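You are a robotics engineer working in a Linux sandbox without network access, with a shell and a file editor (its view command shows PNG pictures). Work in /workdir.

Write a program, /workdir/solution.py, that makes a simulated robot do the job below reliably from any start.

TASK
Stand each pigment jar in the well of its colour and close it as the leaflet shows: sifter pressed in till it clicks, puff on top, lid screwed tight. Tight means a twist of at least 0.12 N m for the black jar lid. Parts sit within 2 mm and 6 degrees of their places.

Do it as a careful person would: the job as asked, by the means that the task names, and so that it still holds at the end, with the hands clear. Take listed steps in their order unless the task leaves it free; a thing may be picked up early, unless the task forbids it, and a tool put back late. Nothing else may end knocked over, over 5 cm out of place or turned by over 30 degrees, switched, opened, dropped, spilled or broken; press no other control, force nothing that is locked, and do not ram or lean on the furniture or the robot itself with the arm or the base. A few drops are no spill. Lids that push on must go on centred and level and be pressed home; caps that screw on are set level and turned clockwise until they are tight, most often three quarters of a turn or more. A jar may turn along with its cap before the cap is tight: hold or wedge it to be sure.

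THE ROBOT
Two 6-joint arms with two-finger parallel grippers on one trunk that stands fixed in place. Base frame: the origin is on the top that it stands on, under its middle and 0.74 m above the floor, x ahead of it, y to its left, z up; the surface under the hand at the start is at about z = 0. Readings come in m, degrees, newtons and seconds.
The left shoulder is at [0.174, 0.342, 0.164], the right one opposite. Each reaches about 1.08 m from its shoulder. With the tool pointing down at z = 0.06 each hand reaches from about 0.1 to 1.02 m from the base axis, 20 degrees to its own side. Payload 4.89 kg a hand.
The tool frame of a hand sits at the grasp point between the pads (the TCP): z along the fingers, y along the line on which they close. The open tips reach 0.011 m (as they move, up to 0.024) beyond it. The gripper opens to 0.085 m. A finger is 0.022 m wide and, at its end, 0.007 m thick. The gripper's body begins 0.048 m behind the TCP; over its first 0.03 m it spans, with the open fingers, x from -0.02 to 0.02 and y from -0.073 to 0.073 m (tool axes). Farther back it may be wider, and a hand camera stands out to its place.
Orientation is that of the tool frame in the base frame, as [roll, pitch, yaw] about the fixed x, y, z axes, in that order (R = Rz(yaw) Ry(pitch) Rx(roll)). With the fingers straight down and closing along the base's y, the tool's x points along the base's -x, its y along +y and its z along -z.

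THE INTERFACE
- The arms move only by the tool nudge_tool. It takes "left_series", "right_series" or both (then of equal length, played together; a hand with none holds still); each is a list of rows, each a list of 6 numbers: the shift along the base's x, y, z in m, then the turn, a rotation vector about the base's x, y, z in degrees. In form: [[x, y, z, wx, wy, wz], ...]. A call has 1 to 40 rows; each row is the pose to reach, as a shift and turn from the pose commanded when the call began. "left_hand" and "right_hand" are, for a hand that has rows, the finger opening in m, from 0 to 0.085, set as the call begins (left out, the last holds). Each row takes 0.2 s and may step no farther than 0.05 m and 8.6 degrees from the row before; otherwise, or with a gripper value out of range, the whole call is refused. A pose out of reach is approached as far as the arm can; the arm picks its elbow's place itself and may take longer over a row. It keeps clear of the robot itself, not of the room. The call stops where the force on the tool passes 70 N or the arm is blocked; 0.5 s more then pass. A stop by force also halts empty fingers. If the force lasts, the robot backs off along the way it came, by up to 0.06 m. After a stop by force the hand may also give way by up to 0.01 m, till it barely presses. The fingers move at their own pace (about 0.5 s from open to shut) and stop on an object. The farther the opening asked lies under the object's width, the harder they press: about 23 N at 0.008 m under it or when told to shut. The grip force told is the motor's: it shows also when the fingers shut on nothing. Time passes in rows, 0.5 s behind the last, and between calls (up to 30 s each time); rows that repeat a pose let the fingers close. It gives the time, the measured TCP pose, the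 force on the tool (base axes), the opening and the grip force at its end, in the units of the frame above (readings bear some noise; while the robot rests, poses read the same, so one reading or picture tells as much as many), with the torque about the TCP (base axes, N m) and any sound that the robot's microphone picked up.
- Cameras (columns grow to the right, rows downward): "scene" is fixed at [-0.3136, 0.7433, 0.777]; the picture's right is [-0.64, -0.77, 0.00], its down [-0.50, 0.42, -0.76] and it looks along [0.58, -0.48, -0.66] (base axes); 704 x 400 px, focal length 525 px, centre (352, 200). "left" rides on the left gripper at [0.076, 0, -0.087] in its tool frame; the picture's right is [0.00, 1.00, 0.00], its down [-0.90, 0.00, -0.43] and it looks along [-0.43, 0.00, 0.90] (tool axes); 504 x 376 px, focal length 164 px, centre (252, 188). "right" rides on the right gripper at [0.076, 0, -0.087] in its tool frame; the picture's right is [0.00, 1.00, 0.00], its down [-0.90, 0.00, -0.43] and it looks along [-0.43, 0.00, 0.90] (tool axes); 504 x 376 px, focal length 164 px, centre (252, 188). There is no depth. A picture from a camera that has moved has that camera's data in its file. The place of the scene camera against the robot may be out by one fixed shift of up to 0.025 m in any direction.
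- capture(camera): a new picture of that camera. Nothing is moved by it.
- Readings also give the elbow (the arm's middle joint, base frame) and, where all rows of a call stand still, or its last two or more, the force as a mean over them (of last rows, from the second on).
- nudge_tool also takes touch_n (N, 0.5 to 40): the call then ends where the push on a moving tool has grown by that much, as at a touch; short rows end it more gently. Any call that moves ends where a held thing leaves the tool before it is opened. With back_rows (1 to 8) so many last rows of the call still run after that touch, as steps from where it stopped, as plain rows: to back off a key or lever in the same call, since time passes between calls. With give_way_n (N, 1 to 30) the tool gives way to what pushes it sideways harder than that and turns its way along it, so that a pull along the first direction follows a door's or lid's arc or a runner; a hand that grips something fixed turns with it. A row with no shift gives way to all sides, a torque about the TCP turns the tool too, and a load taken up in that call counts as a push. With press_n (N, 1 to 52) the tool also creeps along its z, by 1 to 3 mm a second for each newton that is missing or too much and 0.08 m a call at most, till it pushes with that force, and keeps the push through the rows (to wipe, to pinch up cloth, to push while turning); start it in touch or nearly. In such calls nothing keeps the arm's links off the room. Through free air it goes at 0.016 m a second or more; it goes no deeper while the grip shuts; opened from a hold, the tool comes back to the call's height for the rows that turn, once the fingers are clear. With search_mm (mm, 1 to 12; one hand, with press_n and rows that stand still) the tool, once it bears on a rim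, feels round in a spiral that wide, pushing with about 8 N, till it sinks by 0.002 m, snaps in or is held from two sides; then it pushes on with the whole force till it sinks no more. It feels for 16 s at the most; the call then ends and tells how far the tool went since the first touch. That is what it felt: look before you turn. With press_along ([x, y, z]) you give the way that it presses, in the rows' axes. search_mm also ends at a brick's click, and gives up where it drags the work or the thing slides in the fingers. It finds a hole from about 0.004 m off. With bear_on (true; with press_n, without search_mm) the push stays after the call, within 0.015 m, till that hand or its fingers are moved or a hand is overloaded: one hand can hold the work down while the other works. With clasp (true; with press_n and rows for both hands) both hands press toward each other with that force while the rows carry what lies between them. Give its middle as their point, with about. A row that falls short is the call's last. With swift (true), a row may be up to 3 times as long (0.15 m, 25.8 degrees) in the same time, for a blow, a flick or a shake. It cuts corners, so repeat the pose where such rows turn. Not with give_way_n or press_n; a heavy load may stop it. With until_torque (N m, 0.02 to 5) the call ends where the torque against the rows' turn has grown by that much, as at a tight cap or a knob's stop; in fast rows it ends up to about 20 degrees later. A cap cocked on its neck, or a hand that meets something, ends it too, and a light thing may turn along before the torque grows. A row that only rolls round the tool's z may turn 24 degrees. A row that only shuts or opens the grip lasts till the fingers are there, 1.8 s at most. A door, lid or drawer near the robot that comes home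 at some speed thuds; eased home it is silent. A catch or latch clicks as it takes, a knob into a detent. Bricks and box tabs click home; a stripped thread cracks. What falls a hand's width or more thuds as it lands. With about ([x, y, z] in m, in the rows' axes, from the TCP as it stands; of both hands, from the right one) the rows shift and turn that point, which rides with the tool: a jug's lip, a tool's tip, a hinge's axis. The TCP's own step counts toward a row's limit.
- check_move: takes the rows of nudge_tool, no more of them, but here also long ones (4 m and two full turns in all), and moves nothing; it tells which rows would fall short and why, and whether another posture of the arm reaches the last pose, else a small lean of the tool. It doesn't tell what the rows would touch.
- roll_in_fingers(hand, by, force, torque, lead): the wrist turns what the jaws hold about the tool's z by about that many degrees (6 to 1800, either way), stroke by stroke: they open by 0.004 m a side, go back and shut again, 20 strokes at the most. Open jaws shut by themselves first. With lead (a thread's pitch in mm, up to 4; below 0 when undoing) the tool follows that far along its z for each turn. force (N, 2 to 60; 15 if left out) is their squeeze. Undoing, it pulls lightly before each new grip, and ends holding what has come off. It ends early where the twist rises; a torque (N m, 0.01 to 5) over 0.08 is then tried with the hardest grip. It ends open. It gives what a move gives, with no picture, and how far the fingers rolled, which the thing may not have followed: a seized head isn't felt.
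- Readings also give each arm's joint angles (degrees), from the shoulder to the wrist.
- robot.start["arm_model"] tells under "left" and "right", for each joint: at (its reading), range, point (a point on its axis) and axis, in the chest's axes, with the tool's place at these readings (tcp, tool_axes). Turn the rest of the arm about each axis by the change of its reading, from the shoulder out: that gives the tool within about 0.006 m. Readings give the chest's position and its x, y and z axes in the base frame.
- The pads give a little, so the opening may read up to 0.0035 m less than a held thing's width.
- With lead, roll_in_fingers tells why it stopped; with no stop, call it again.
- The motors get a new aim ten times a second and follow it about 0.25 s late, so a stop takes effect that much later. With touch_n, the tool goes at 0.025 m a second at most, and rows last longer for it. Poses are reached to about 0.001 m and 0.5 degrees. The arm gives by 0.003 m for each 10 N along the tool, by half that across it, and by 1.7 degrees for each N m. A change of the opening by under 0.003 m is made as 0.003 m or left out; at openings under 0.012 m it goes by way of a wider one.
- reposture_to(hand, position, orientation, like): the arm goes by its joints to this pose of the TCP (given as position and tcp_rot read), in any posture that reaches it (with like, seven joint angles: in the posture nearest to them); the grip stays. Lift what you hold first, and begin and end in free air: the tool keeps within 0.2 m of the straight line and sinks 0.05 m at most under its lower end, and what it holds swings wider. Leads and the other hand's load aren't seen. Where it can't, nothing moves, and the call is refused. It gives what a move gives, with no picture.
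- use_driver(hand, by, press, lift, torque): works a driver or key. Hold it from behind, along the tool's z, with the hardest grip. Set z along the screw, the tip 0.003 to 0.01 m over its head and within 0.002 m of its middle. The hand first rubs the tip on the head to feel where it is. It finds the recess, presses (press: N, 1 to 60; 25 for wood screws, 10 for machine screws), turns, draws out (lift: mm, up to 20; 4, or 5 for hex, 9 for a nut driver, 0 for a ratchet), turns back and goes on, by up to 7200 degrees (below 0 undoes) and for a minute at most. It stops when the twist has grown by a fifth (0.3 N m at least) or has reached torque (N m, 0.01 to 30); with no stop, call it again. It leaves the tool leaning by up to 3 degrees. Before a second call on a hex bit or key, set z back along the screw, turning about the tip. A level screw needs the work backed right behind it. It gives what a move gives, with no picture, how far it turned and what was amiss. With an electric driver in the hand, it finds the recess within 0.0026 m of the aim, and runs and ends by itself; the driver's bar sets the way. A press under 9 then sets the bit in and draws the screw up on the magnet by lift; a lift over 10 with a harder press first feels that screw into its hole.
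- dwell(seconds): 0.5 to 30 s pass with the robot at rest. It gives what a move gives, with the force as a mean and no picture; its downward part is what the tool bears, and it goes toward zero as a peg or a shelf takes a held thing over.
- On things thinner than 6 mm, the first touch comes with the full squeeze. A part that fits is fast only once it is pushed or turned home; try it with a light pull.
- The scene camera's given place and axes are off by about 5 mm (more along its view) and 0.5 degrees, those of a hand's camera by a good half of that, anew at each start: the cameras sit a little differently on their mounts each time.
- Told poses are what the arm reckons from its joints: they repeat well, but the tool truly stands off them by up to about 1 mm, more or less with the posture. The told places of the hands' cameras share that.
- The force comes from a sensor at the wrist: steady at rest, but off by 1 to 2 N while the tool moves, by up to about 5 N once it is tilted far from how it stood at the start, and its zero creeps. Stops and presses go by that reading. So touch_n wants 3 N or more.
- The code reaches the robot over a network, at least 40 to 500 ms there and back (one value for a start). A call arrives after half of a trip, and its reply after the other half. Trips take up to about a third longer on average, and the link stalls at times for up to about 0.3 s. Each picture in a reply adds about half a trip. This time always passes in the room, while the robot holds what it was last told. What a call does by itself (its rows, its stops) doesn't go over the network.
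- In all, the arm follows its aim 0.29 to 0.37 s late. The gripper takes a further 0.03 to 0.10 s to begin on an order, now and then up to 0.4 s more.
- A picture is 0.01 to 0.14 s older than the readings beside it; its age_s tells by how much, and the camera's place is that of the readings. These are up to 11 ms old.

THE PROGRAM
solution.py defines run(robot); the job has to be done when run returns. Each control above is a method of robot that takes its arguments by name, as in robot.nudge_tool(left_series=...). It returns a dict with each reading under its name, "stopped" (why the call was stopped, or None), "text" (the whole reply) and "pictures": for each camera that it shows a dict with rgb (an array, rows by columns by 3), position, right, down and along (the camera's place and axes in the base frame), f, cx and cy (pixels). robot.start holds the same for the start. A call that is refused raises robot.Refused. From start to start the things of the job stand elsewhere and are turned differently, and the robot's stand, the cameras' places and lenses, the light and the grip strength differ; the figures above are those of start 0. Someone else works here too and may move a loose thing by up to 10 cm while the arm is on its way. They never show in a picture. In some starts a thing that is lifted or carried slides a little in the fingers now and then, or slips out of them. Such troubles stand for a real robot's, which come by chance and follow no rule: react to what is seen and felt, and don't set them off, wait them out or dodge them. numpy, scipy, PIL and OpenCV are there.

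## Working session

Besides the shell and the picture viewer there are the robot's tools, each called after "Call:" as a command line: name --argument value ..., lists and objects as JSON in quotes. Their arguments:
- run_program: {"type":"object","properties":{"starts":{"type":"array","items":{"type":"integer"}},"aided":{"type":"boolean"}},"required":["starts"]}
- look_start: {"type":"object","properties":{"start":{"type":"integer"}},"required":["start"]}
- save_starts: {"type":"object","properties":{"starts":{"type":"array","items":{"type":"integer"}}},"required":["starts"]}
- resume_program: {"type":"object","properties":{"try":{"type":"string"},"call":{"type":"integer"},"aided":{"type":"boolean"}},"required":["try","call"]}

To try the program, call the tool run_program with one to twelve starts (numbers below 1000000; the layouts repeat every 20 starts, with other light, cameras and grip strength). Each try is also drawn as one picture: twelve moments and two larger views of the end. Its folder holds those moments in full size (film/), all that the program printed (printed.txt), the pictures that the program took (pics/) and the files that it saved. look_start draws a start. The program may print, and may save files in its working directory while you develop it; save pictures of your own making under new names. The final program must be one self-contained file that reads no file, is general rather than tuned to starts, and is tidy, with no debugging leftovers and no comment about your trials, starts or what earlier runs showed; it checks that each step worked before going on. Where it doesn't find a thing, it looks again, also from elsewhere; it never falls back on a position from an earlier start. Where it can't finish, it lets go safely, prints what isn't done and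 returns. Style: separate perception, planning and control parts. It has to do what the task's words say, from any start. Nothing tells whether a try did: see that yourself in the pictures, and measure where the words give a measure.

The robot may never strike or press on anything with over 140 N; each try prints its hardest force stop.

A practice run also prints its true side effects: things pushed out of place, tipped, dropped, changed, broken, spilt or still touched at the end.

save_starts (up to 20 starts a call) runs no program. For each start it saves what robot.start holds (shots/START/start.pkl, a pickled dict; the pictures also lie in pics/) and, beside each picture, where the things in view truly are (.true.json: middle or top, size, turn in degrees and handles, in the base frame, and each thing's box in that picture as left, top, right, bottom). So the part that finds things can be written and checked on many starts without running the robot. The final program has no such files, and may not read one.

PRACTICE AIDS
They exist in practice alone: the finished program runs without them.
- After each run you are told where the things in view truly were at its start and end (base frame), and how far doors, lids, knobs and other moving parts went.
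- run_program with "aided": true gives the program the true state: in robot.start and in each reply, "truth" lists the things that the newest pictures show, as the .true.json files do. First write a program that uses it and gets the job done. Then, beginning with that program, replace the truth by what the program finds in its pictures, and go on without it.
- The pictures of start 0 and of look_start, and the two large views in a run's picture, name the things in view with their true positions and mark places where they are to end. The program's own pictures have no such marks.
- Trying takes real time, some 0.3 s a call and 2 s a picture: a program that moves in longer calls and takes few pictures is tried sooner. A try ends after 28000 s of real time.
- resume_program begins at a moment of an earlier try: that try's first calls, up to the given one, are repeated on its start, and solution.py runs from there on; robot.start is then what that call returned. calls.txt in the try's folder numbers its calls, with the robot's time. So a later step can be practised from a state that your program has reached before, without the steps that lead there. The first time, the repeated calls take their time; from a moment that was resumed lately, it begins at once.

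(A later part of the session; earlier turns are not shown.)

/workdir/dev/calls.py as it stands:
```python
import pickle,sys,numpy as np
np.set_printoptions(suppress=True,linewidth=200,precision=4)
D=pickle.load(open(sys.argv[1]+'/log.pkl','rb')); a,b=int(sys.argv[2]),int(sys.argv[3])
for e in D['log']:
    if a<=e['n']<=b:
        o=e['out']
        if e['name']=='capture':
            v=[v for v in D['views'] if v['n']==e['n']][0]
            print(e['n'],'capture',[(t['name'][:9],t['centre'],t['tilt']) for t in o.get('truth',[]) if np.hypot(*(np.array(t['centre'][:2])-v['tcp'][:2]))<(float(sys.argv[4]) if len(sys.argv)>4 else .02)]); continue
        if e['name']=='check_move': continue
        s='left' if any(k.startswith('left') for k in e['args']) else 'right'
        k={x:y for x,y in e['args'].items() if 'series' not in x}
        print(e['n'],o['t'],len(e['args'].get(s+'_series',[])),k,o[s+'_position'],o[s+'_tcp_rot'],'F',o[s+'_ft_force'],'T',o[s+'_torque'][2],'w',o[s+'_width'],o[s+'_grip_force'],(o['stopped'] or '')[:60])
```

```bash
cd /workdir && for d in runs/014_start*; do echo "== $d"; grep "   set \|calibrate [0-9]" $d/trace.txt | awk '{$2="";print}' | sed 's/ set //; s/True/T/; s/  */ /g; s/0\.00/./g' | tr '\n' '|' | cut -c1-900; echo; done; sed -n '/ 59 /,/ 100 /p' runs/014_start1/trace.txt | grep -v choose | cut -c1-170 | head -24
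```

```text
== runs/014_start1
29 calibrate 7 [2.5449 1.6819 7.5433] [-0.1963 0.0695 -0.0416] 0.1755|57 calibrate 5 [-3.7915 0.3644 2.3837] [-0.1099 -0.0334 0.1542] 0.1471|97 None T -.01|119 [-.01 -.04 -0. ] T .09|140 [-.01 .01 0. ] T -.03|165 [.03 0. .01] T .15|191 None T .64|217 [-.03 .04 -.01] T .14|238 [-0. -.01 0. ] T -.03|267 [ .01 0. -0. ] T -.03|296 [-.03 -0. 0. ] T -.03|325 [-.06 -.03 -0. ] T -.04|354 [-0. -.01 0. ] T -.03|383 None T .01|405 None T -.02|426 None T .00|447 None T .04|468 None T .01|490 [0. 0. 0.] T -.01|594 [.03 0. 0. ] T .00|646 [ .03 -0. 0. ] T .01|700 [ .02 -.01 0. ] T -.01|754 [ 0. 0. -0.] T -.02|

== runs/014_start10
29 calibrate 7 [ 0.278 -2.6572 -2.726 ] [ 0.0564 -0.0278 -0.1504] 0.1405|57 calibrate 7 [-0.3105 -2.2295 0.6283] [-0.0723 -0.1386 -.78] 0.1261|75 [-.02 .03 -0. ] T -.00|100 [.02 .01 0. ] T .08|121 [-0. -.01 0. ] T .01|147 [ .13 -.02 .02] T .32|168 None T .09|189 [-.01 -0. 0. ] T .01|218 [-.01 -.01 -0. ] T -.04|247 [ .01 -.01 0. ] T -.02|276 [.01 0. 0. ] T -.03|305 [-.01 0. -0. ] T -.03|334 None T -.00|356 None T .09|378 None T .21|399 None T .02|420 None T .03|442 [ 0. -0. -0.] T .00|498 [-.04 0. 0. ] T -.03|552 [-.02 0. -0. ] T .01|608 [.02 0. 0. ] T -.01|661 [-.02 0. -0. ] T .01|

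== runs/014_start14
29 calibrate 7 [ 2.7359 -1.0007 1.2839] [-0.1967 -0.4327 0.0927] 0.2204|57 calibrate 7 [ 0.1083 -0.7904 0.7282] [ 0.2025 0.2554 -0.2009] 0.1918|75 [ .01 -0. 0. ] T .07|97 [-.02 .01 -.01] T .12|118 None T .09|140 [-.04 .01 -.01] T .11|163 [-0. .01 -0. ] T .08|184 [ .01 .01 -0. ] T -.03|213 [.06 0. 0. ] T -.01|259 [-.01 -0. -0. ] T -.02|288 [-0. .02 0. ] T -.03|317 [-.03 .01 -0. ] T -.05|346 None T .01|368 None T .04|438 None T -.00|466 None T .10|487 None T .05|509 [ .03 -0. -0. ] T .05|565 [.01 0. 0. ] T .03|619 [ .06 .01 -0. ] T .09|674 [ .08 -0. -0. ] T .06|726 [ .04 -.01 .01] T .08|

== runs/014_start2
29 calibrate 7 [-0.8963 2.5675 -1.6098] [-0.3022 -0.159 -0.367 ] 0.1717|57 calibrate 7 [-1.3347 -0.9846 -3.2556] [ 0.0946 -0.1647 0.243 ] 0.1228|75 None T -.02|101 [-.06 .02 -.01] T .07|122 [ .02 -.08 -0. ] T -.04|147 [-.02 -0. -0. ] T -.04|168 [-.01 .02 -0. ] T .08|189 [-.01 .01 0. ] T -.03|229 [-0. .01 0. ] T -.03|258 [-.03 0. -0. ] T -.05|287 [-.01 0. -0. ] T -.01|316 [-0. .01 0. ] T -.05|345 None T -.06|367 None T .03|388 None T -.10|409 None T .07|430 None T .04|452 [.03 0. 0. ] T .04|507 [.06 0. 0. ] T .03|563 [.02 0. 0. ] T .03|619 [ .03 0. -0. ] T .01|675 [0. 0. 0.] T .03|

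== runs/014_start3
29 calibrate 7 [2.0313 0.9026 1.3686] [-0.2837 0.0889 0.063 ] 0.1783|57 calibrate 7 [ 2.6243 -0.4187 -5.862 ] [ 0.1116 -0.048 0.2971] 0.2077|75 [-.03 .02 0. ] T -.03|98 [ .02 -.02 0. ] T -.02|119 None T -.03|140 [.01 .03 0. ] T .12|161 [ .03 -.01 .01] T .10|182 [-.02 .03 -0. ] T -.04|211 [.01 .02 0. ] T -.02|240 [-.04 .03 -0. ] T -.05|269 [-.01 .02 0. ] T -.00|298 [-.02 .03 -0. ] T -.02|327 None T -.01|349 None T .01|370 None T .06|402 None T .01|423 None T -.00|459 [-.02 .03 -0. ] T .03|514 [0. .03 0. ] T .01|603 [-0. .03 0. ] T -.00|685 [-.01 .03 -0. ] T .00|783 [-.01 .03 -0. ] T -.01|

== runs/014_start4
29 calibrate 7 [ 5.6414 -2.7444 -5.8929] [-0.2308 0.3298 0.2312] 0.1903|57 calibrate 6 [-0.281 1.8862 0.9623] [-0.2845 -0.1845 0.1543] 0.1611|89 [ .03 .01 -0. ] T -.03|111 [-.01 .03 -0. ] T .14|132 [ .02 .03 -0. ] T -.03|157 [-0. .02 -0. ] T .15|235 [.03 .03 .01] T .08|256 [-.02 0. -0. ] T -.04|285 [ .01 .01 -0. ] T -.03|314 [-.01 .02 -0. ] T -.03|343 [-.02 .01 -0. ] T -.03|372 [-.03 .01 0. ] T -.04|401 None T .04|423 None T .05|444 None T -.03|465 None T .03|486 None T .05|508 [.02 .01 0. ] T -.00|563 [ .01 -0. 0. ] T .01|617 [0. .01 0. ] T .01|675 [ .03 .02 -0. ] T .02|731 [ .01 .01 -0. ] T -.00|

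== runs/014_start6
29 calibrate 7 [ 3.8131 -0.5856 -0.6465] [-0.2201 0.011 0.0892] 0.1766|57 calibrate 7 [-1.3586 -2.7457 2.7334] [0.2725 0.508 0.1766] 0.1408|75 [-.04 -0. -0. ] T .01|101 [ .04 -0. .01] T .20|122 [ .01 -.04 0. ] T -.01|147 [-.1 -.01 -.02] T .12|168 [ .05 -.01 .01] T .16|189 [-.01 .01 -0. ] T -.04|218 [-.01 0. 0. ] T -.04|247 [ .01 -0. 0. ] T -.03|276 [.01 0. 0. ] T -.02|305 [-.03 .01 -0. ] T -.01|334 None T .07|356 None T .03|377 None T .04|398 None T .06|419 None T .06|441 [-.11 .01 0. ] T -.14|497 None False -.42|518 [-.01 -.01 0. ] T -.01|570 [-.03 0. 0. ] T -.00|626 [-0. .01 -0. ] T .03|681 [-0. -.01 0. ] T -.02|

== runs/014_start7
29 calibrate 7 [-2.0452 1.1671 1.1014] [-0.0782 -0.1571 -0.2889] 0.1491|57 calibrate 7 [-4.4662 -1.1601 1.3226] [ 0.1064 -0.4332 -0.0398] 0.1443|97 None T .00|119 [-.01 -0. -0. ] T .13|140 [-.07 .01 -0. ] T -.05|165 [-.09 .01 -.02] T .13|186 [ .05 -.01 .01] T .15|207 [-.01 .01 0. ] T -.03|236 [ .05 -.02 -0. ] T -.03|265 [.03 .01 0. ] T -.03|294 [.01 .01 0. ] T -.02|609 None T -.04|631 None T -.00|652 None T .01|673 None T -.02|695 [0. .01 0. ] T .01|751 [-.01 .01 0. ] T .01|806 [ .01 .02 -0. ] T -.02|859 [.01 .01 0. ] T .01|

  59  109.2 bring jar 0
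  65  120.7    approach redjar(0.3072 0.5107 0.0040 y4) Pose(0.3072 0.5107 0.0364 y94 l0) -> [redjar(0.3075 0.5111 0.0040 y4), Pose(0.3075 0.5111 0.0364 y94 l0)]
  65  120.7 take redjar(0.3075 0.5111 0.0040 y4) Pose(0.3075 0.5111 0.0364 y94 l0)
  72  134.9    recognise view72 0 0 -> None
  72  134.9 seek_block
  76  139.8 !! SETBACK in bring the well does not look as it should
  76  139.8 let_go
  76  139.8 put_back
  81  155.4 bring jar 0
  87  161.4    approach redjar(0.3075 0.5111 0.0040 y4) Pose(0.3075 0.5111 0.0364 y94 l0) -> [redjar(0.3073 0.5110 0.0040 y4), Pose(0.3073 0.5110 0.0364 y94 l0)]
  87  161.4 take redjar(0.3073 0.5110 0.0040 y4) Pose(0.3073 0.5110 0.0364 y94 l0)
  94  175.7    recognise view94 0 0 -> [0.3066 0.166 ]
  94  175.7 set_down [0.3066 0.166  0.0102] Pose(0.3066 0.1659 0.0426 y4 l0) 0.0193
  97  183.6    set None True -0.0001
 102  189.6    recognise view102 0 1 -> [0.3067 0.166 ]
 102  189.6 bring jar 1
 109  199.6    approach yellowjar(0.2429 0.5446 0.0040 y3) Pose(0.2450 0.5447 0.0364 y3 l10) -> [yellowjar(0.2431 0.5444 0.0040 y4), Pose(0.2452 0.5446 0.0364 y4 l10)]
 109  199.6 take yellowjar(0.2431 0.5444 0.0040 y4) Pose(0.2452 0.5446 0.0364 y4 l10)
 116  214.1    recognise view116 1 0 -> [0.2448 0.1617]
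 116  214.1 set_down [0.2448 0.1617 0.0102] Pose(0.2468 0.1621 0.0426 y4 l10) 0.0193
 119  221.5    set [-0.0001 -0.0004 -0.    ] True 0.0009
 124  227.8    recognise view124 1 1 -> [0.2448 0.1617]
 124  227.8 bring jar 2
 130  235.8    approach tealjar(0.3120 0.4362 0.0040 y4) Pose(0.3120 0.4362 0.0364 y4 l0) -> [tealjar(0.3121 0.4360 0.0040 y3), Pose(0.3121 0.4360 0.0364 y3 l0)]
```

```bash
cd /workdir && cat > dev/tr.sh <<'EOF'
#!/bin/sh
awk -v a=$2 -v b=$3 '$1>=a && $1<=b' /workdir/runs/$1/trace.txt | grep -v choose | cut -c1-${4:-175}
EOF
chmod +x dev/tr.sh; dev/tr.sh 014_start1 165 200; python dev/calls.py runs/014_start1 176 196 | cut -c1-190; dev/tr.sh 014_start6 478 500;  python dev/calls.py runs/014_start6 486 505 | cut -c1-190
```

```text
 165  298.9    set [0.0003 0.     0.0001] True 0.0015
 170  305.2    recognise view170 3 1 -> [0.2721 0.2258]
 170  305.2 bring jar 4
 176  313.1    approach pinkjar(0.2479 0.4696 0.0040 y4) Pose(0.2510 0.4698 0.0364 y4 l15) -> [pinkjar(0.2480 0.4697 0.0040 y4), Pose(0.2510 0.4700 0.0364 y4 l15)]
 176  313.1 take pinkjar(0.2480 0.4697 0.0040 y4) Pose(0.2510 0.4700 0.0364 y4 l15)
 183  326.4    recognise view183 4 0 -> None
 183  326.4 seek_block
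 187  332.1 set_down [0.2098 0.2215 0.0102] Pose(0.2129 0.2218 0.0426 y4 l15) 0.0193
 191  340.6    set None True 0.0064
 191  340.6 !! SETBACK in set_down the jar did not go into its place
 191  340.6 let_go
 191  340.6 put_back
 197  354.8 bring jar 4
176 capture [('pink pigm', [0.248, 0.469, 0.018], 0)]
177 315.3 4 {} [0.2513, 0.4707, 0.067] [180.0, -15.0, -176.0] F [0.3, 1.0, -0.6] T 0.04 w 0.0468 0.0 
178 318.6 12 {'touch_n': 3.5} [0.2509, 0.4704, 0.0367] [180.0, -15.0, -176.0] F [0.0, 0.9, 0.6] T 0.05 w 0.0468 0.1 
179 320.5 4 {'left_hand': 0.02} [0.2509, 0.4705, 0.0367] [180.0, -15.0, -176.0] F [0.0, 1.1, 0.6] T 0.04 w 0.0341 36.6 
180 322.6 6 {} [0.2504, 0.4699, 0.0919] [-179.9, -15.0, -176.0] F [0.2, 0.7, -1.4] T 0.02 w 0.0341 36.9 
182 326.4 12 {} [0.2605, 0.225, 0.0918] [-179.9, -15.0, -176.0] F [0.3, 1.0, -0.7] T 0.03 w 0.0341 37.3 
183 capture [('purple pi', [0.272, 0.225, 0.024], 0), ('pink pigm', [0.257, 0.225, 0.069], 4)]
184 328.9 4 {} [0.2606, 0.2248, 0.1101] [-179.9, -14.9, -176.0] F [-0.1, 0.7, -1.4] T 0.01 w 0.0341 37.5 
186 332.1 9 {} [0.3704, 0.16, 0.1697] [-179.9, -12.2, 179.9] F [0.0, 0.9, -0.6] T 0.04 w 0.0341 36.9 
187 capture [('pink pigm', [0.368, 0.16, 0.147], 1)]
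188 336.1 13 {} [0.2125, 0.2217, 0.0571] [179.9, -15.0, -176.6] F [0.2, 0.5, -0.3] T 0.04 w 0.0341 36.5 
189 capture [('pink pigm', [0.209, 0.221, 0.032], 1)]
190 339.2 17 {'touch_n': 3.5} [0.2132, 0.2218, 0.0493] [179.9, -15.0, -176.6] F [0.0, 0.0, 0.3] T 0.03 w 0.0341 36.6 stopped in row 9 (left hand): the force on the tool changed 
191 340.6 10 {'touch_n': 3.5} [0.2132, 0.2218, 0.0493] [-180.0, -14.9, -176.6] F [-0.1, 0.4, 0.2] T 0.05 w 0.0341 36.6 stopped in row 3 (left hand): the force on the tool changed 
192 342.5 5 {} [0.2123, 0.222, 0.0921] [179.9, -15.0, -176.6] F [0.5, 0.6, -1.1] T 0.01 w 0.0341 36.9 
193 346.4 15 {} [0.2507, 0.4696, 0.0566] [179.7, -14.9, -175.9] F [0.1, 0.7, 0.0] T 0.05 w 0.0341 36.7 
194 349.5 16 {'touch_n': 3.5} [0.2511, 0.47, 0.0435] [179.7, -14.9, -175.9] F [0.2, 0.6, 0.6] T 0.03 w 0.0341 36.8 stopped in row 11 (left hand): the force on the tool changed
195 350.8 7 {'touch_n': 3.5} [0.2512, 0.4701, 0.0434] [179.8, -14.9, -175.9] F [0.0, 0.8, 1.0] T 0.02 w 0.0341 36.5 stopped in row 3 (left hand): the force on the tool changed 
196 352.6 3 {'left_hand': 0.0461} [0.2512, 0.4701, 0.0434] [179.8, -14.9, -175.9] F [0.1, 0.5, 0.0] T 0.01 w 0.0456 0.0 
 481  700.0    recognise view481 0 6 -> [0.2848 0.0901]
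 481  700.0 bring lid 1
 487  707.6    approach lid(0.3312 -0.1200 0.0040 y0) Pose(0.3312 -0.1200 0.0364 y315 l0) -> [lid(0.3311 -0.1198 0.0040 y0), Pose(0.3311 -0.1198 0.0364 y315 l0)]
 487  707.6 take lid(0.3311 -0.1198 0.0040 y0) Pose(0.3311 -0.1198 0.0364 y315 l0)
 494  718.6    recognise view494 1 4 -> [0.2865 0.1522]
 494  718.6 set_down [0.2865 0.1522 0.0345] Pose(0.2866 0.1521 0.0669 y330 l0) 0.0470
 497  725.7    set None False -0.0042
 497  725.7 !! SETBACK in set_down the lid did not go into its place
 497  725.7 let_go
 497  725.7 put_back
486 707.6 7 {} [0.3315, -0.1196, 0.0633] [179.9, -0.1, 134.7] F [0.1, 0.1, 0.2] T 0.0 w 0.0456 0.1 
487 capture []
488 709.3 4 {} [0.3316, -0.1196, 0.0633] [179.9, -0.1, 134.7] F [0.2, 0.0, 0.0] T 0.0 w 0.0456 0.1 
489 711.9 10 {'touch_n': 3.5} [0.3312, -0.1197, 0.0364] [179.9, -0.1, 134.7] F [-0.3, 0.0, -0.2] T 0.0 w 0.0456 0.0 
490 713.6 4 {'left_hand': 0.02} [0.3312, -0.1197, 0.0364] [179.9, -0.1, 134.7] F [-0.2, -0.4, -0.3] T 0.01 w 0.0332 35.9 
491 715.5 6 {} [0.331, -0.1194, 0.104] [179.9, -0.1, 134.7] F [0.1, 0.2, -0.5] T -0.03 w 0.0332 35.5 
493 718.6 12 {} [0.3527, 0.1138, 0.1044] [180.0, -0.1, 149.7] F [0.2, -0.4, -0.2] T 0.0 w 0.0332 35.2 
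494 capture [('purple pi', [0.347, 0.121, 0.024], 0), ('sponge pu', [0.348, 0.121, 0.043], 0)]
495 721.1 8 {} [0.2862, 0.1527, 0.0843] [180.0, -0.1, 149.7] F [-0.2, 0.3, 0.0] T 0.0 w 0.0332 36.1 
496 capture [('yellow pi', [0.286, 0.152, 0.024], 0), ('sponge pu', [0.286, 0.152, 0.043], 0)]
497 725.7 19 {'touch_n': 3.5} [0.287, 0.1516, 0.0627] [180.0, -0.1, 149.7] F [0.0, 0.3, -0.1] T 0.01 w 0.0332 35.8 
498 727.3 5 {} [0.2861, 0.1521, 0.1041] [180.0, -0.1, 149.7] F [-0.3, -0.3, 0.0] T -0.02 w 0.0332 36.2 
499 731.2 16 {} [0.3308, -0.1196, 0.0563] [-179.8, 0.0, 135.2] F [-0.1, -0.4, 0.0] T 0.0 w 0.0332 36.7 
500 735.1 16 {'touch_n': 3.5} [0.3309, -0.1199, 0.0346] [-179.8, 0.0, 135.2] F [-0.3, -0.3, 0.3] T -0.01 w 0.0332 35.6 
501 736.6 3 {'left_hand': 0.045200000000000004} [0.3309, -0.1199, 0.0346] [-179.8, 0.0, 135.2] F [-0.2, -0.3, 0.4] T 0.0 w 0.0453 0.1 
502 738.6 7 {} [0.331, -0.12, 0.1101] [-179.8, 0.0, 135.2] F [0.1, 0.6, -0.6] T -0.02 w 0.0453 0.1 
505 741.2 6 {'left_hand': 0.046} [0.3853, -0.1736, 0.1041] [-179.8, 0.0, 135.2] F [0.1, 0.4, -0.1] T -0.01 w 0.0453 0.0 
```

```bash
cd /workdir && wc -l src/*.py && cat src/a_head.py src/b_see.py
```

```text
  114 src/a_head.py
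  212 src/b_see.py
  135 src/c_parts.py
  213 src/d_plan.py
  148 src/e_hand.py
  370 src/f_job.py
 1192 total
"""Stands five pigment jars in their wells and closes each with a sifter, a puff and a lid.

Parts: geometry (shared), perception, planning, control, and the job that joins them.
Lengths are in metres, angles in degrees, places in the robot's base frame.
"""
from contextlib import suppress
from dataclasses import dataclass, field, replace
from functools import cached_property, partial
from itertools import combinations, permutations, product

import cv2
import numpy as np
from scipy.ndimage import gaussian_filter1d, label, map_coordinates
from scipy.optimize import least_squares, linear_sum_assignment
from scipy.spatial.transform import Rotation

# ======================================================================================
# Geometry
# ======================================================================================

UP = np.array([0.0, 0.0, 1.0])
WORK_AREA = np.array([[0.08, -0.40], [0.56, 0.70]])

TRAY_FLOOR = 0.004
PUFF_STAND = 0.008
BLOCK_TOP = 0.0193
BLOCK_HALF = np.array([0.095, 0.062])
WELL_FLOOR = 0.0102
WELLS = np.array([[-2, 1], [0, 1], [2, 1], [-1, -1], [1, -1]]) * 0.031
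STRIPS = WELLS - [0.0, 0.024]
STRIP_HALF = np.array([0.0172, 0.003])
JAR_BODY = 0.016
SIFTER_HOME = 0.033
LID_HOME = 0.0285
LID_PITCH = 0.002
HUES = {"pink": 0.0, "red": 37.0, "yellow": 86.0, "teal": 211.0, "purple": 310.0}


@dataclass(frozen=True)
class Kind:
    """A sort of part: its size, and how the fingers take it."""
    name: str
    width: float
    height: float
    mark: float      # height over its foot of the mark by which it is measured
    seat: float      # height of its foot where it is let go in the assembly
    bite: float      # height of the fingers' edge over its foot
    squeeze: float   # opening asked for to hold it


JAR = Kind("jar", 0.034, 0.028, 0.028, WELL_FLOOR, 0.0095, 0.020)
SIFTER = Kind("sifter", 0.0268, 0.009, 0.0062, 0.0345, 0.0048, 0.018)
PUFF = Kind("puff", 0.020, 0.008, 0.008, 0.0390, 0.0036, 0.016)
LID = Kind("lid", 0.034, 0.0215, 0.0215, 0.0345, 0.0095, 0.020)
KINDS = (JAR, SIFTER, PUFF, LID)


def unit(angle):
    """Level unit vector(s) with that heading."""
    a = np.radians(angle)
    return np.stack([np.cos(a), np.sin(a), np.zeros_like(a)], -1)


def turned(points, angle):
    """Plane points turned about the origin."""
    c, s, _ = unit(angle)
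    return np.asarray(points) @ np.array([[c, s], [-s, c]])


def lifted(points, z):
    """Plane points put at height z."""
    points = np.asarray(points, float)[..., :2]
    return np.concatenate([points, np.full(points.shape[:-1] + (1,), z)], -1)


def wrap(angle, period=360.0):
    return (angle + period / 2) % period - period / 2


def apart(a, b):
    """Level distance between two places."""
    return float(np.hypot(a[0] - b[0], a[1] - b[1]))


def around(point, reach):
    """The square area that reaches so far from a place."""
    return point[:2] + np.array([[-reach], [reach]])


@dataclass(eq=False)
class Part:
    """A part that stands upright; foot is the middle of its underside."""
    kind: Kind
    foot: np.ndarray
    yaw: float = 0.0
    colour: str = ""


@dataclass
class Block:
    centre: np.ndarray
    yaw: float
    colours: tuple = ()

    def place(self, points):
        return self.centre + turned(points, self.yaw)

    def well(self, index):
        return self.place(WELLS[index])

    def covers(self, point, margin=0.0):
        return bool(np.all(np.abs(turned(point[:2] - self.centre, -self.yaw)) < BLOCK_HALF + margin))


# ======================================================================================
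# Perception
# ======================================================================================

CAMERA_PLACE = np.array([0.0764, 0.0, -0.087])
CAMERA_AXES = np.array([[0.0, -0.9026, -0.4305], [1.0, 0.0, 0.0], [0.0, -0.4305, 0.9026]])
OPPONENT = np.array([[1, -1, 0], [1, 1, -2]]) / np.sqrt([[2], [6]])
CLEAR_ROWS = 205  # the fingers show below this row of a hand's picture


class View:
    """A hand camera's picture with the tool pose that it was taken from.

    mount corrects the camera's place on the hand: a shift and a turn (six numbers).
    """

    def __init__(self, picture, tcp, mount):
        told = np.stack([picture["right"], picture["down"], picture["along"]], 1)
        self.tool = Rotation.from_matrix(told @ CAMERA_AXES.T).as_matrix()
        self.tcp = np.array(tcp, float)
        self.focal = picture["f"]
        self.middle = np.array([picture["cx"], picture["cy"]]) - 0.5
        self.set_mount(mount)

        rgb = np.asarray(picture["rgb"], np.float32)[..., :3]
        top = np.log(rgb[:CLEAR_ROWS] + 8).reshape(-1, 3)
        light = top.mean(1)
        cast = np.median((top - light[:, None])[light >= np.percentile(light, 40)], 0)
        self.rgb = ((rgb + 8) * np.exp(-cast)).astype(np.float32)
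        logs = np.log(self.rgb)
        self.light = np.log(self.rgb @ np.float32([0.299, 0.587, 0.114]))
        self.white = logs.min(2)
        self.warm = logs[..., 0] - logs[..., 2]
        self.chroma = (logs @ OPPONENT.T).astype(np.float32)
        self.vivid = np.linalg.norm(self.chroma, axis=2)

    def set_mount(self, mount):
        self.eye = self.tcp + self.tool @ (CAMERA_PLACE + mount[:3])
        self.axes = self.tool @ CAMERA_AXES @ Rotation.from_rotvec(mount[3:], degrees=True).as_matrix()

    def project(self, points):
        seen = (points - self.eye) @ self.axes
        return self.middle + self.focal * seen[..., :2] / np.maximum(seen[..., 2:], 1e-4)

    def on_plane(self, pixels, z):
        rays = lifted((pixels - self.middle) / self.focal, 1.0) @ self.axes.T
        return self.eye + rays * (z - self.eye[2]) / rays[..., 2:]

    def sample(self, image, points):
        """The image's values at points in space; NaN outside the picture."""
        pixels = self.project(points)
        if image.ndim == 3:
            return np.stack([self.sample(image[..., i], points) for i in range(image.shape[2])], -1)
        return map_coordinates(image, [pixels[..., 1], pixels[..., 0]], order=1, cval=np.nan)

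    def plan(self, image, area, z, cell):
        """The image as seen from above on the plane z; rows run along x, columns along y."""
        xs, ys = (np.arange(area[0][i], area[1][i], cell) for i in (0, 1))
        grid = lifted(np.stack(np.meshgrid(xs, ys, indexing="ij"), -1), z)
        pixels = self.project(grid).astype(np.float32)
        return cv2.remap(image, pixels[..., 0], pixels[..., 1], cv2.INTER_LINEAR, borderMode=cv2.BORDER_REPLICATE)

    def shows(self, point):
        """Whether a place lies well inside the picture, above the fingers or between them."""
        column, row = self.project(point)
        lowest = CLEAR_ROWS + 75 * (abs(column - self.middle[0]) < 15)
        return 15 < column < self.light.shape[1] - 15 and 15 < row < lowest

    def slant(self, point):
        """Level offset of the line of sight for each metre of height."""
        return (self.eye[:2] - point[:2]) / (self.eye[2] - point[2])


def hue_gaps(chroma):
    """Angles between the hue of chroma and each of the pigments' hues."""
    hue = np.degrees(np.arctan2(chroma[..., 1], chroma[..., 0]))
    return np.abs(wrap(hue[..., None] - np.array(list(HUES.values()))))


def find_edges(view, image, points, normals, reach, ridge=False):
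    """Offsets along the normals to the steepest rise (or to a ridge) and how strong it is."""
    cell, pad = 0.0001, 20
    steps = cell * np.arange(-round(reach / cell) - pad, round(reach / cell) + pad + 1)
    profiles = view.sample(image, points[:, None] + steps[:, None] * normals[:, None])
    if ridge:
        response = -100 * gaussian_filter1d(profiles, 7, axis=1, order=2, truncate=2.8)
        response += 100 * profiles * gaussian_filter1d(np.ones(99), 7, order=2, truncate=2.8)[50]
    else:
        response = 10 * gaussian_filter1d(profiles, 5, axis=1, order=1)
    response = np.nan_to_num(response[:, pad:-pad])
    best = response.argmax(1)
    inside = (best > 0) & (best < response.shape[1] - 1)
    return steps[pad:-pad][best], response.max(1) * inside


def solve_robustly(design, values, scale):
    """Linear fit that disregards stray values; gives the solution and the residuals."""
    weights = np.ones(len(values))
    for spread in scale * np.array([8, 4, 2, 1.4, 1, 1]):
        normal = design.T @ (design * weights[:, None]) + 1e-9 * np.eye(design.shape[1])
        solution = np.linalg.solve(normal, design.T @ (values * weights))
        residuals = values - design @ solution
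        weights = 1 / (1 + (residuals / spread) ** 2) ** 2
    return solution, residuals


# ---- the block -----------------------------------------------------------------------

def strip_sections():
    """Cross-sections of the colour strips in the block's frame: middle, direction, half length."""
    sections = []
    for strip in STRIPS:
        sections += [(strip + [x, 0], [0.0, 1.0], STRIP_HALF[1]) for x in np.linspace(-0.014, 0.014, 15)]
        sections += [(strip + [0, y], [1.0, 0.0], STRIP_HALF[0]) for y in np.linspace(-0.0014, 0.0014, 5)]
    return [np.array(column) for column in zip(*sections)]


SECTION_MIDDLES, SECTION_WAYS, SECTION_HALVES = strip_sections()


def fit_block(view, guess, reaches=(0.0045, 0.003, 0.0015)):
    """Fits the block to its colour strips. Gives (block, sections used, their pixels) or None."""
    block, scale = guess, 1.0
    for reach in reaches:
        middles = lifted(block.place(SECTION_MIDDLES * scale), BLOCK_TOP)
        ways = lifted(turned(SECTION_WAYS, block.yaw), 0.0)
        ends = ways * SECTION_HALVES[:, None] * scale
        (ahead, rise_a), (behind, rise_b) = (
            find_edges(view, view.white, middles + side * ends, side * ways, reach) for side in (1, -1))
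        offsets = (ahead - behind) / 2
        found = middles + ways * offsets[:, None]
        used = ((np.minimum(rise_a, rise_b) > 0.08) & (np.abs(ahead + behind + 0.0008) < 0.0022)
                & (view.sample(view.vivid, found) > 0.22))
        if used.sum() < 20:
            return None
        arms = middles[:, :2] - block.centre
        design = np.c_[ways[:, :2], (turned(arms, 90) * ways[:, :2]).sum(1), (arms * ways[:, :2]).sum(1)]
        prior = np.array([[0, 0, 0, 0.01]])
        step, residuals = solve_robustly(np.r_[design[used], prior], np.r_[offsets[used], 0.01 * (1 - scale)], 0.0003)
        block = Block(block.centre + step[:2], block.yaw + np.degrees(step[2]), block.colours)
        scale += step[3]
    used[used] = np.abs(residuals[:-1]) < 0.0006
    ends_seen = (used & (SECTION_WAYS[:, 0] > 0)).reshape(len(STRIPS), -1).sum(1)
    sides_seen = (used & (SECTION_WAYS[:, 1] > 0)).reshape(len(STRIPS), -1).sum(1)
    if (ends_seen >= 2).sum() < 2 or (sides_seen >= 6).sum() < 2 or abs(scale - 1) > 0.08:
        return None
    return block, used, view.project(found[used])


def guess_blocks(view):
    """Rough poses of the block, best first, from the pattern of colour patches."""
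    cell = 0.002
    chroma = view.plan(view.chroma, WORK_AREA, BLOCK_TOP, cell)
    gaps = hue_gaps(chroma)
    labels = np.where((np.linalg.norm(chroma, axis=2) > 0.3) & (gaps.min(2) < 18), gaps.argmin(2), -1)
    patches = []
    for colour in range(len(HUES)):
        mask = cv2.morphologyEx((labels == colour).astype(np.uint8), cv2.MORPH_CLOSE, np.ones((5, 5)))
        _, _, stats, middles = cv2.connectedComponentsWithStats(mask)
        patches += [(colour, WORK_AREA[0] + cell * middle[::-1])
                    for stat, middle in zip(stats[1:], middles[1:]) if 100 < stat[4] < 900]

    inner = np.array([(x, y) for x in (-0.011, 0, 0.011) for y in (-0.024, -0.011, 0, 0.011)])
    outer = np.array([(x, y) for x in (-0.027, 0.027) for y in (-0.02, 0, 0.015)])

    def labels_at(block, offsets):
        cells = np.rint((block.place(WELLS[:, None] + offsets) - WORK_AREA[0]) / cell).astype(int)
        return labels[tuple(np.clip(cells, 0, np.array(labels.shape) - 1).transpose(2, 0, 1))]

    guesses, marks = [], WELLS - [0.0, 0.004]
    for (colour_a, a), (colour_b, b) in combinations(patches, 2):
        for i, j in permutations(range(len(WELLS)), 2):
            if colour_a == colour_b or abs(apart(a, b) - apart(marks[i], marks[j])) > 0.011:
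                continue
            yaw = np.degrees(np.arctan2(*(b - a)[::-1]) - np.arctan2(*(marks[j] - marks[i])[::-1]))
            block = Block((a + b) / 2 - turned((marks[i] + marks[j]) / 2, yaw), wrap(yaw))
            votes = (labels_at(block, inner)[..., None] == np.arange(len(HUES))).mean(1)
            wells, colours = linear_sum_assignment(-votes)
            block.colours = tuple(list(HUES)[c] for c in colours)
            score = votes[wells, colours].mean() - (labels_at(block, outer) >= 0).mean()
            if (votes[wells, colours] > 0.2).sum() >= 4:
                guesses.append((score, block))
    return [block for _, block in sorted(guesses, key=lambda guess: -guess[0])]


def find_block(view, known=None):
    """The best fit of the block in the view, as fit_block gives it, or None."""
    fit = known and fit_block(view, known)
    if fit and apart(fit[0].centre, known.centre) < 0.002:
        return fit
    fits = [fit_block(view, guess) for guess in guess_blocks(view)[:8]]
    fits = [fit for fit in fits if fit and (not known or fit[0].colours == known.colours)]
    return max(fits, key=lambda fit: fit[1].sum(), default=None)


def calibrate(sightings):
    """The camera's mount from (view, block fit) pairs of a block at rest, and the worst view's misfit."""
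    def residuals(values):
        block, misfits = Block(values[6:8] / 1000, values[8]), []
        for view, (_, used, pixels) in sightings:
            view.set_mount(np.r_[values[:3] / 1000, values[3:6]])
            gaps = view.on_plane(pixels, BLOCK_TOP)[:, :2] - block.place(SECTION_MIDDLES[used])
            misfits.append(1000 * (gaps * turned(SECTION_WAYS[used], block.yaw)).sum(1))
        return misfits

    first = sightings[0][1][0]
    values = least_squares(lambda v: np.concatenate(residuals(v) + [v[:3] / 10, v[3:6]]),
                           np.r_[np.zeros(6), first.centre * 1000, first.yaw], loss="soft_l1", f_scale=0.3).x
    misfit = max(np.sqrt(np.mean(np.square(r))) for r in residuals(values)) / 1000
    return np.r_[values[:3] / 1000, values[3:6]], misfit
```

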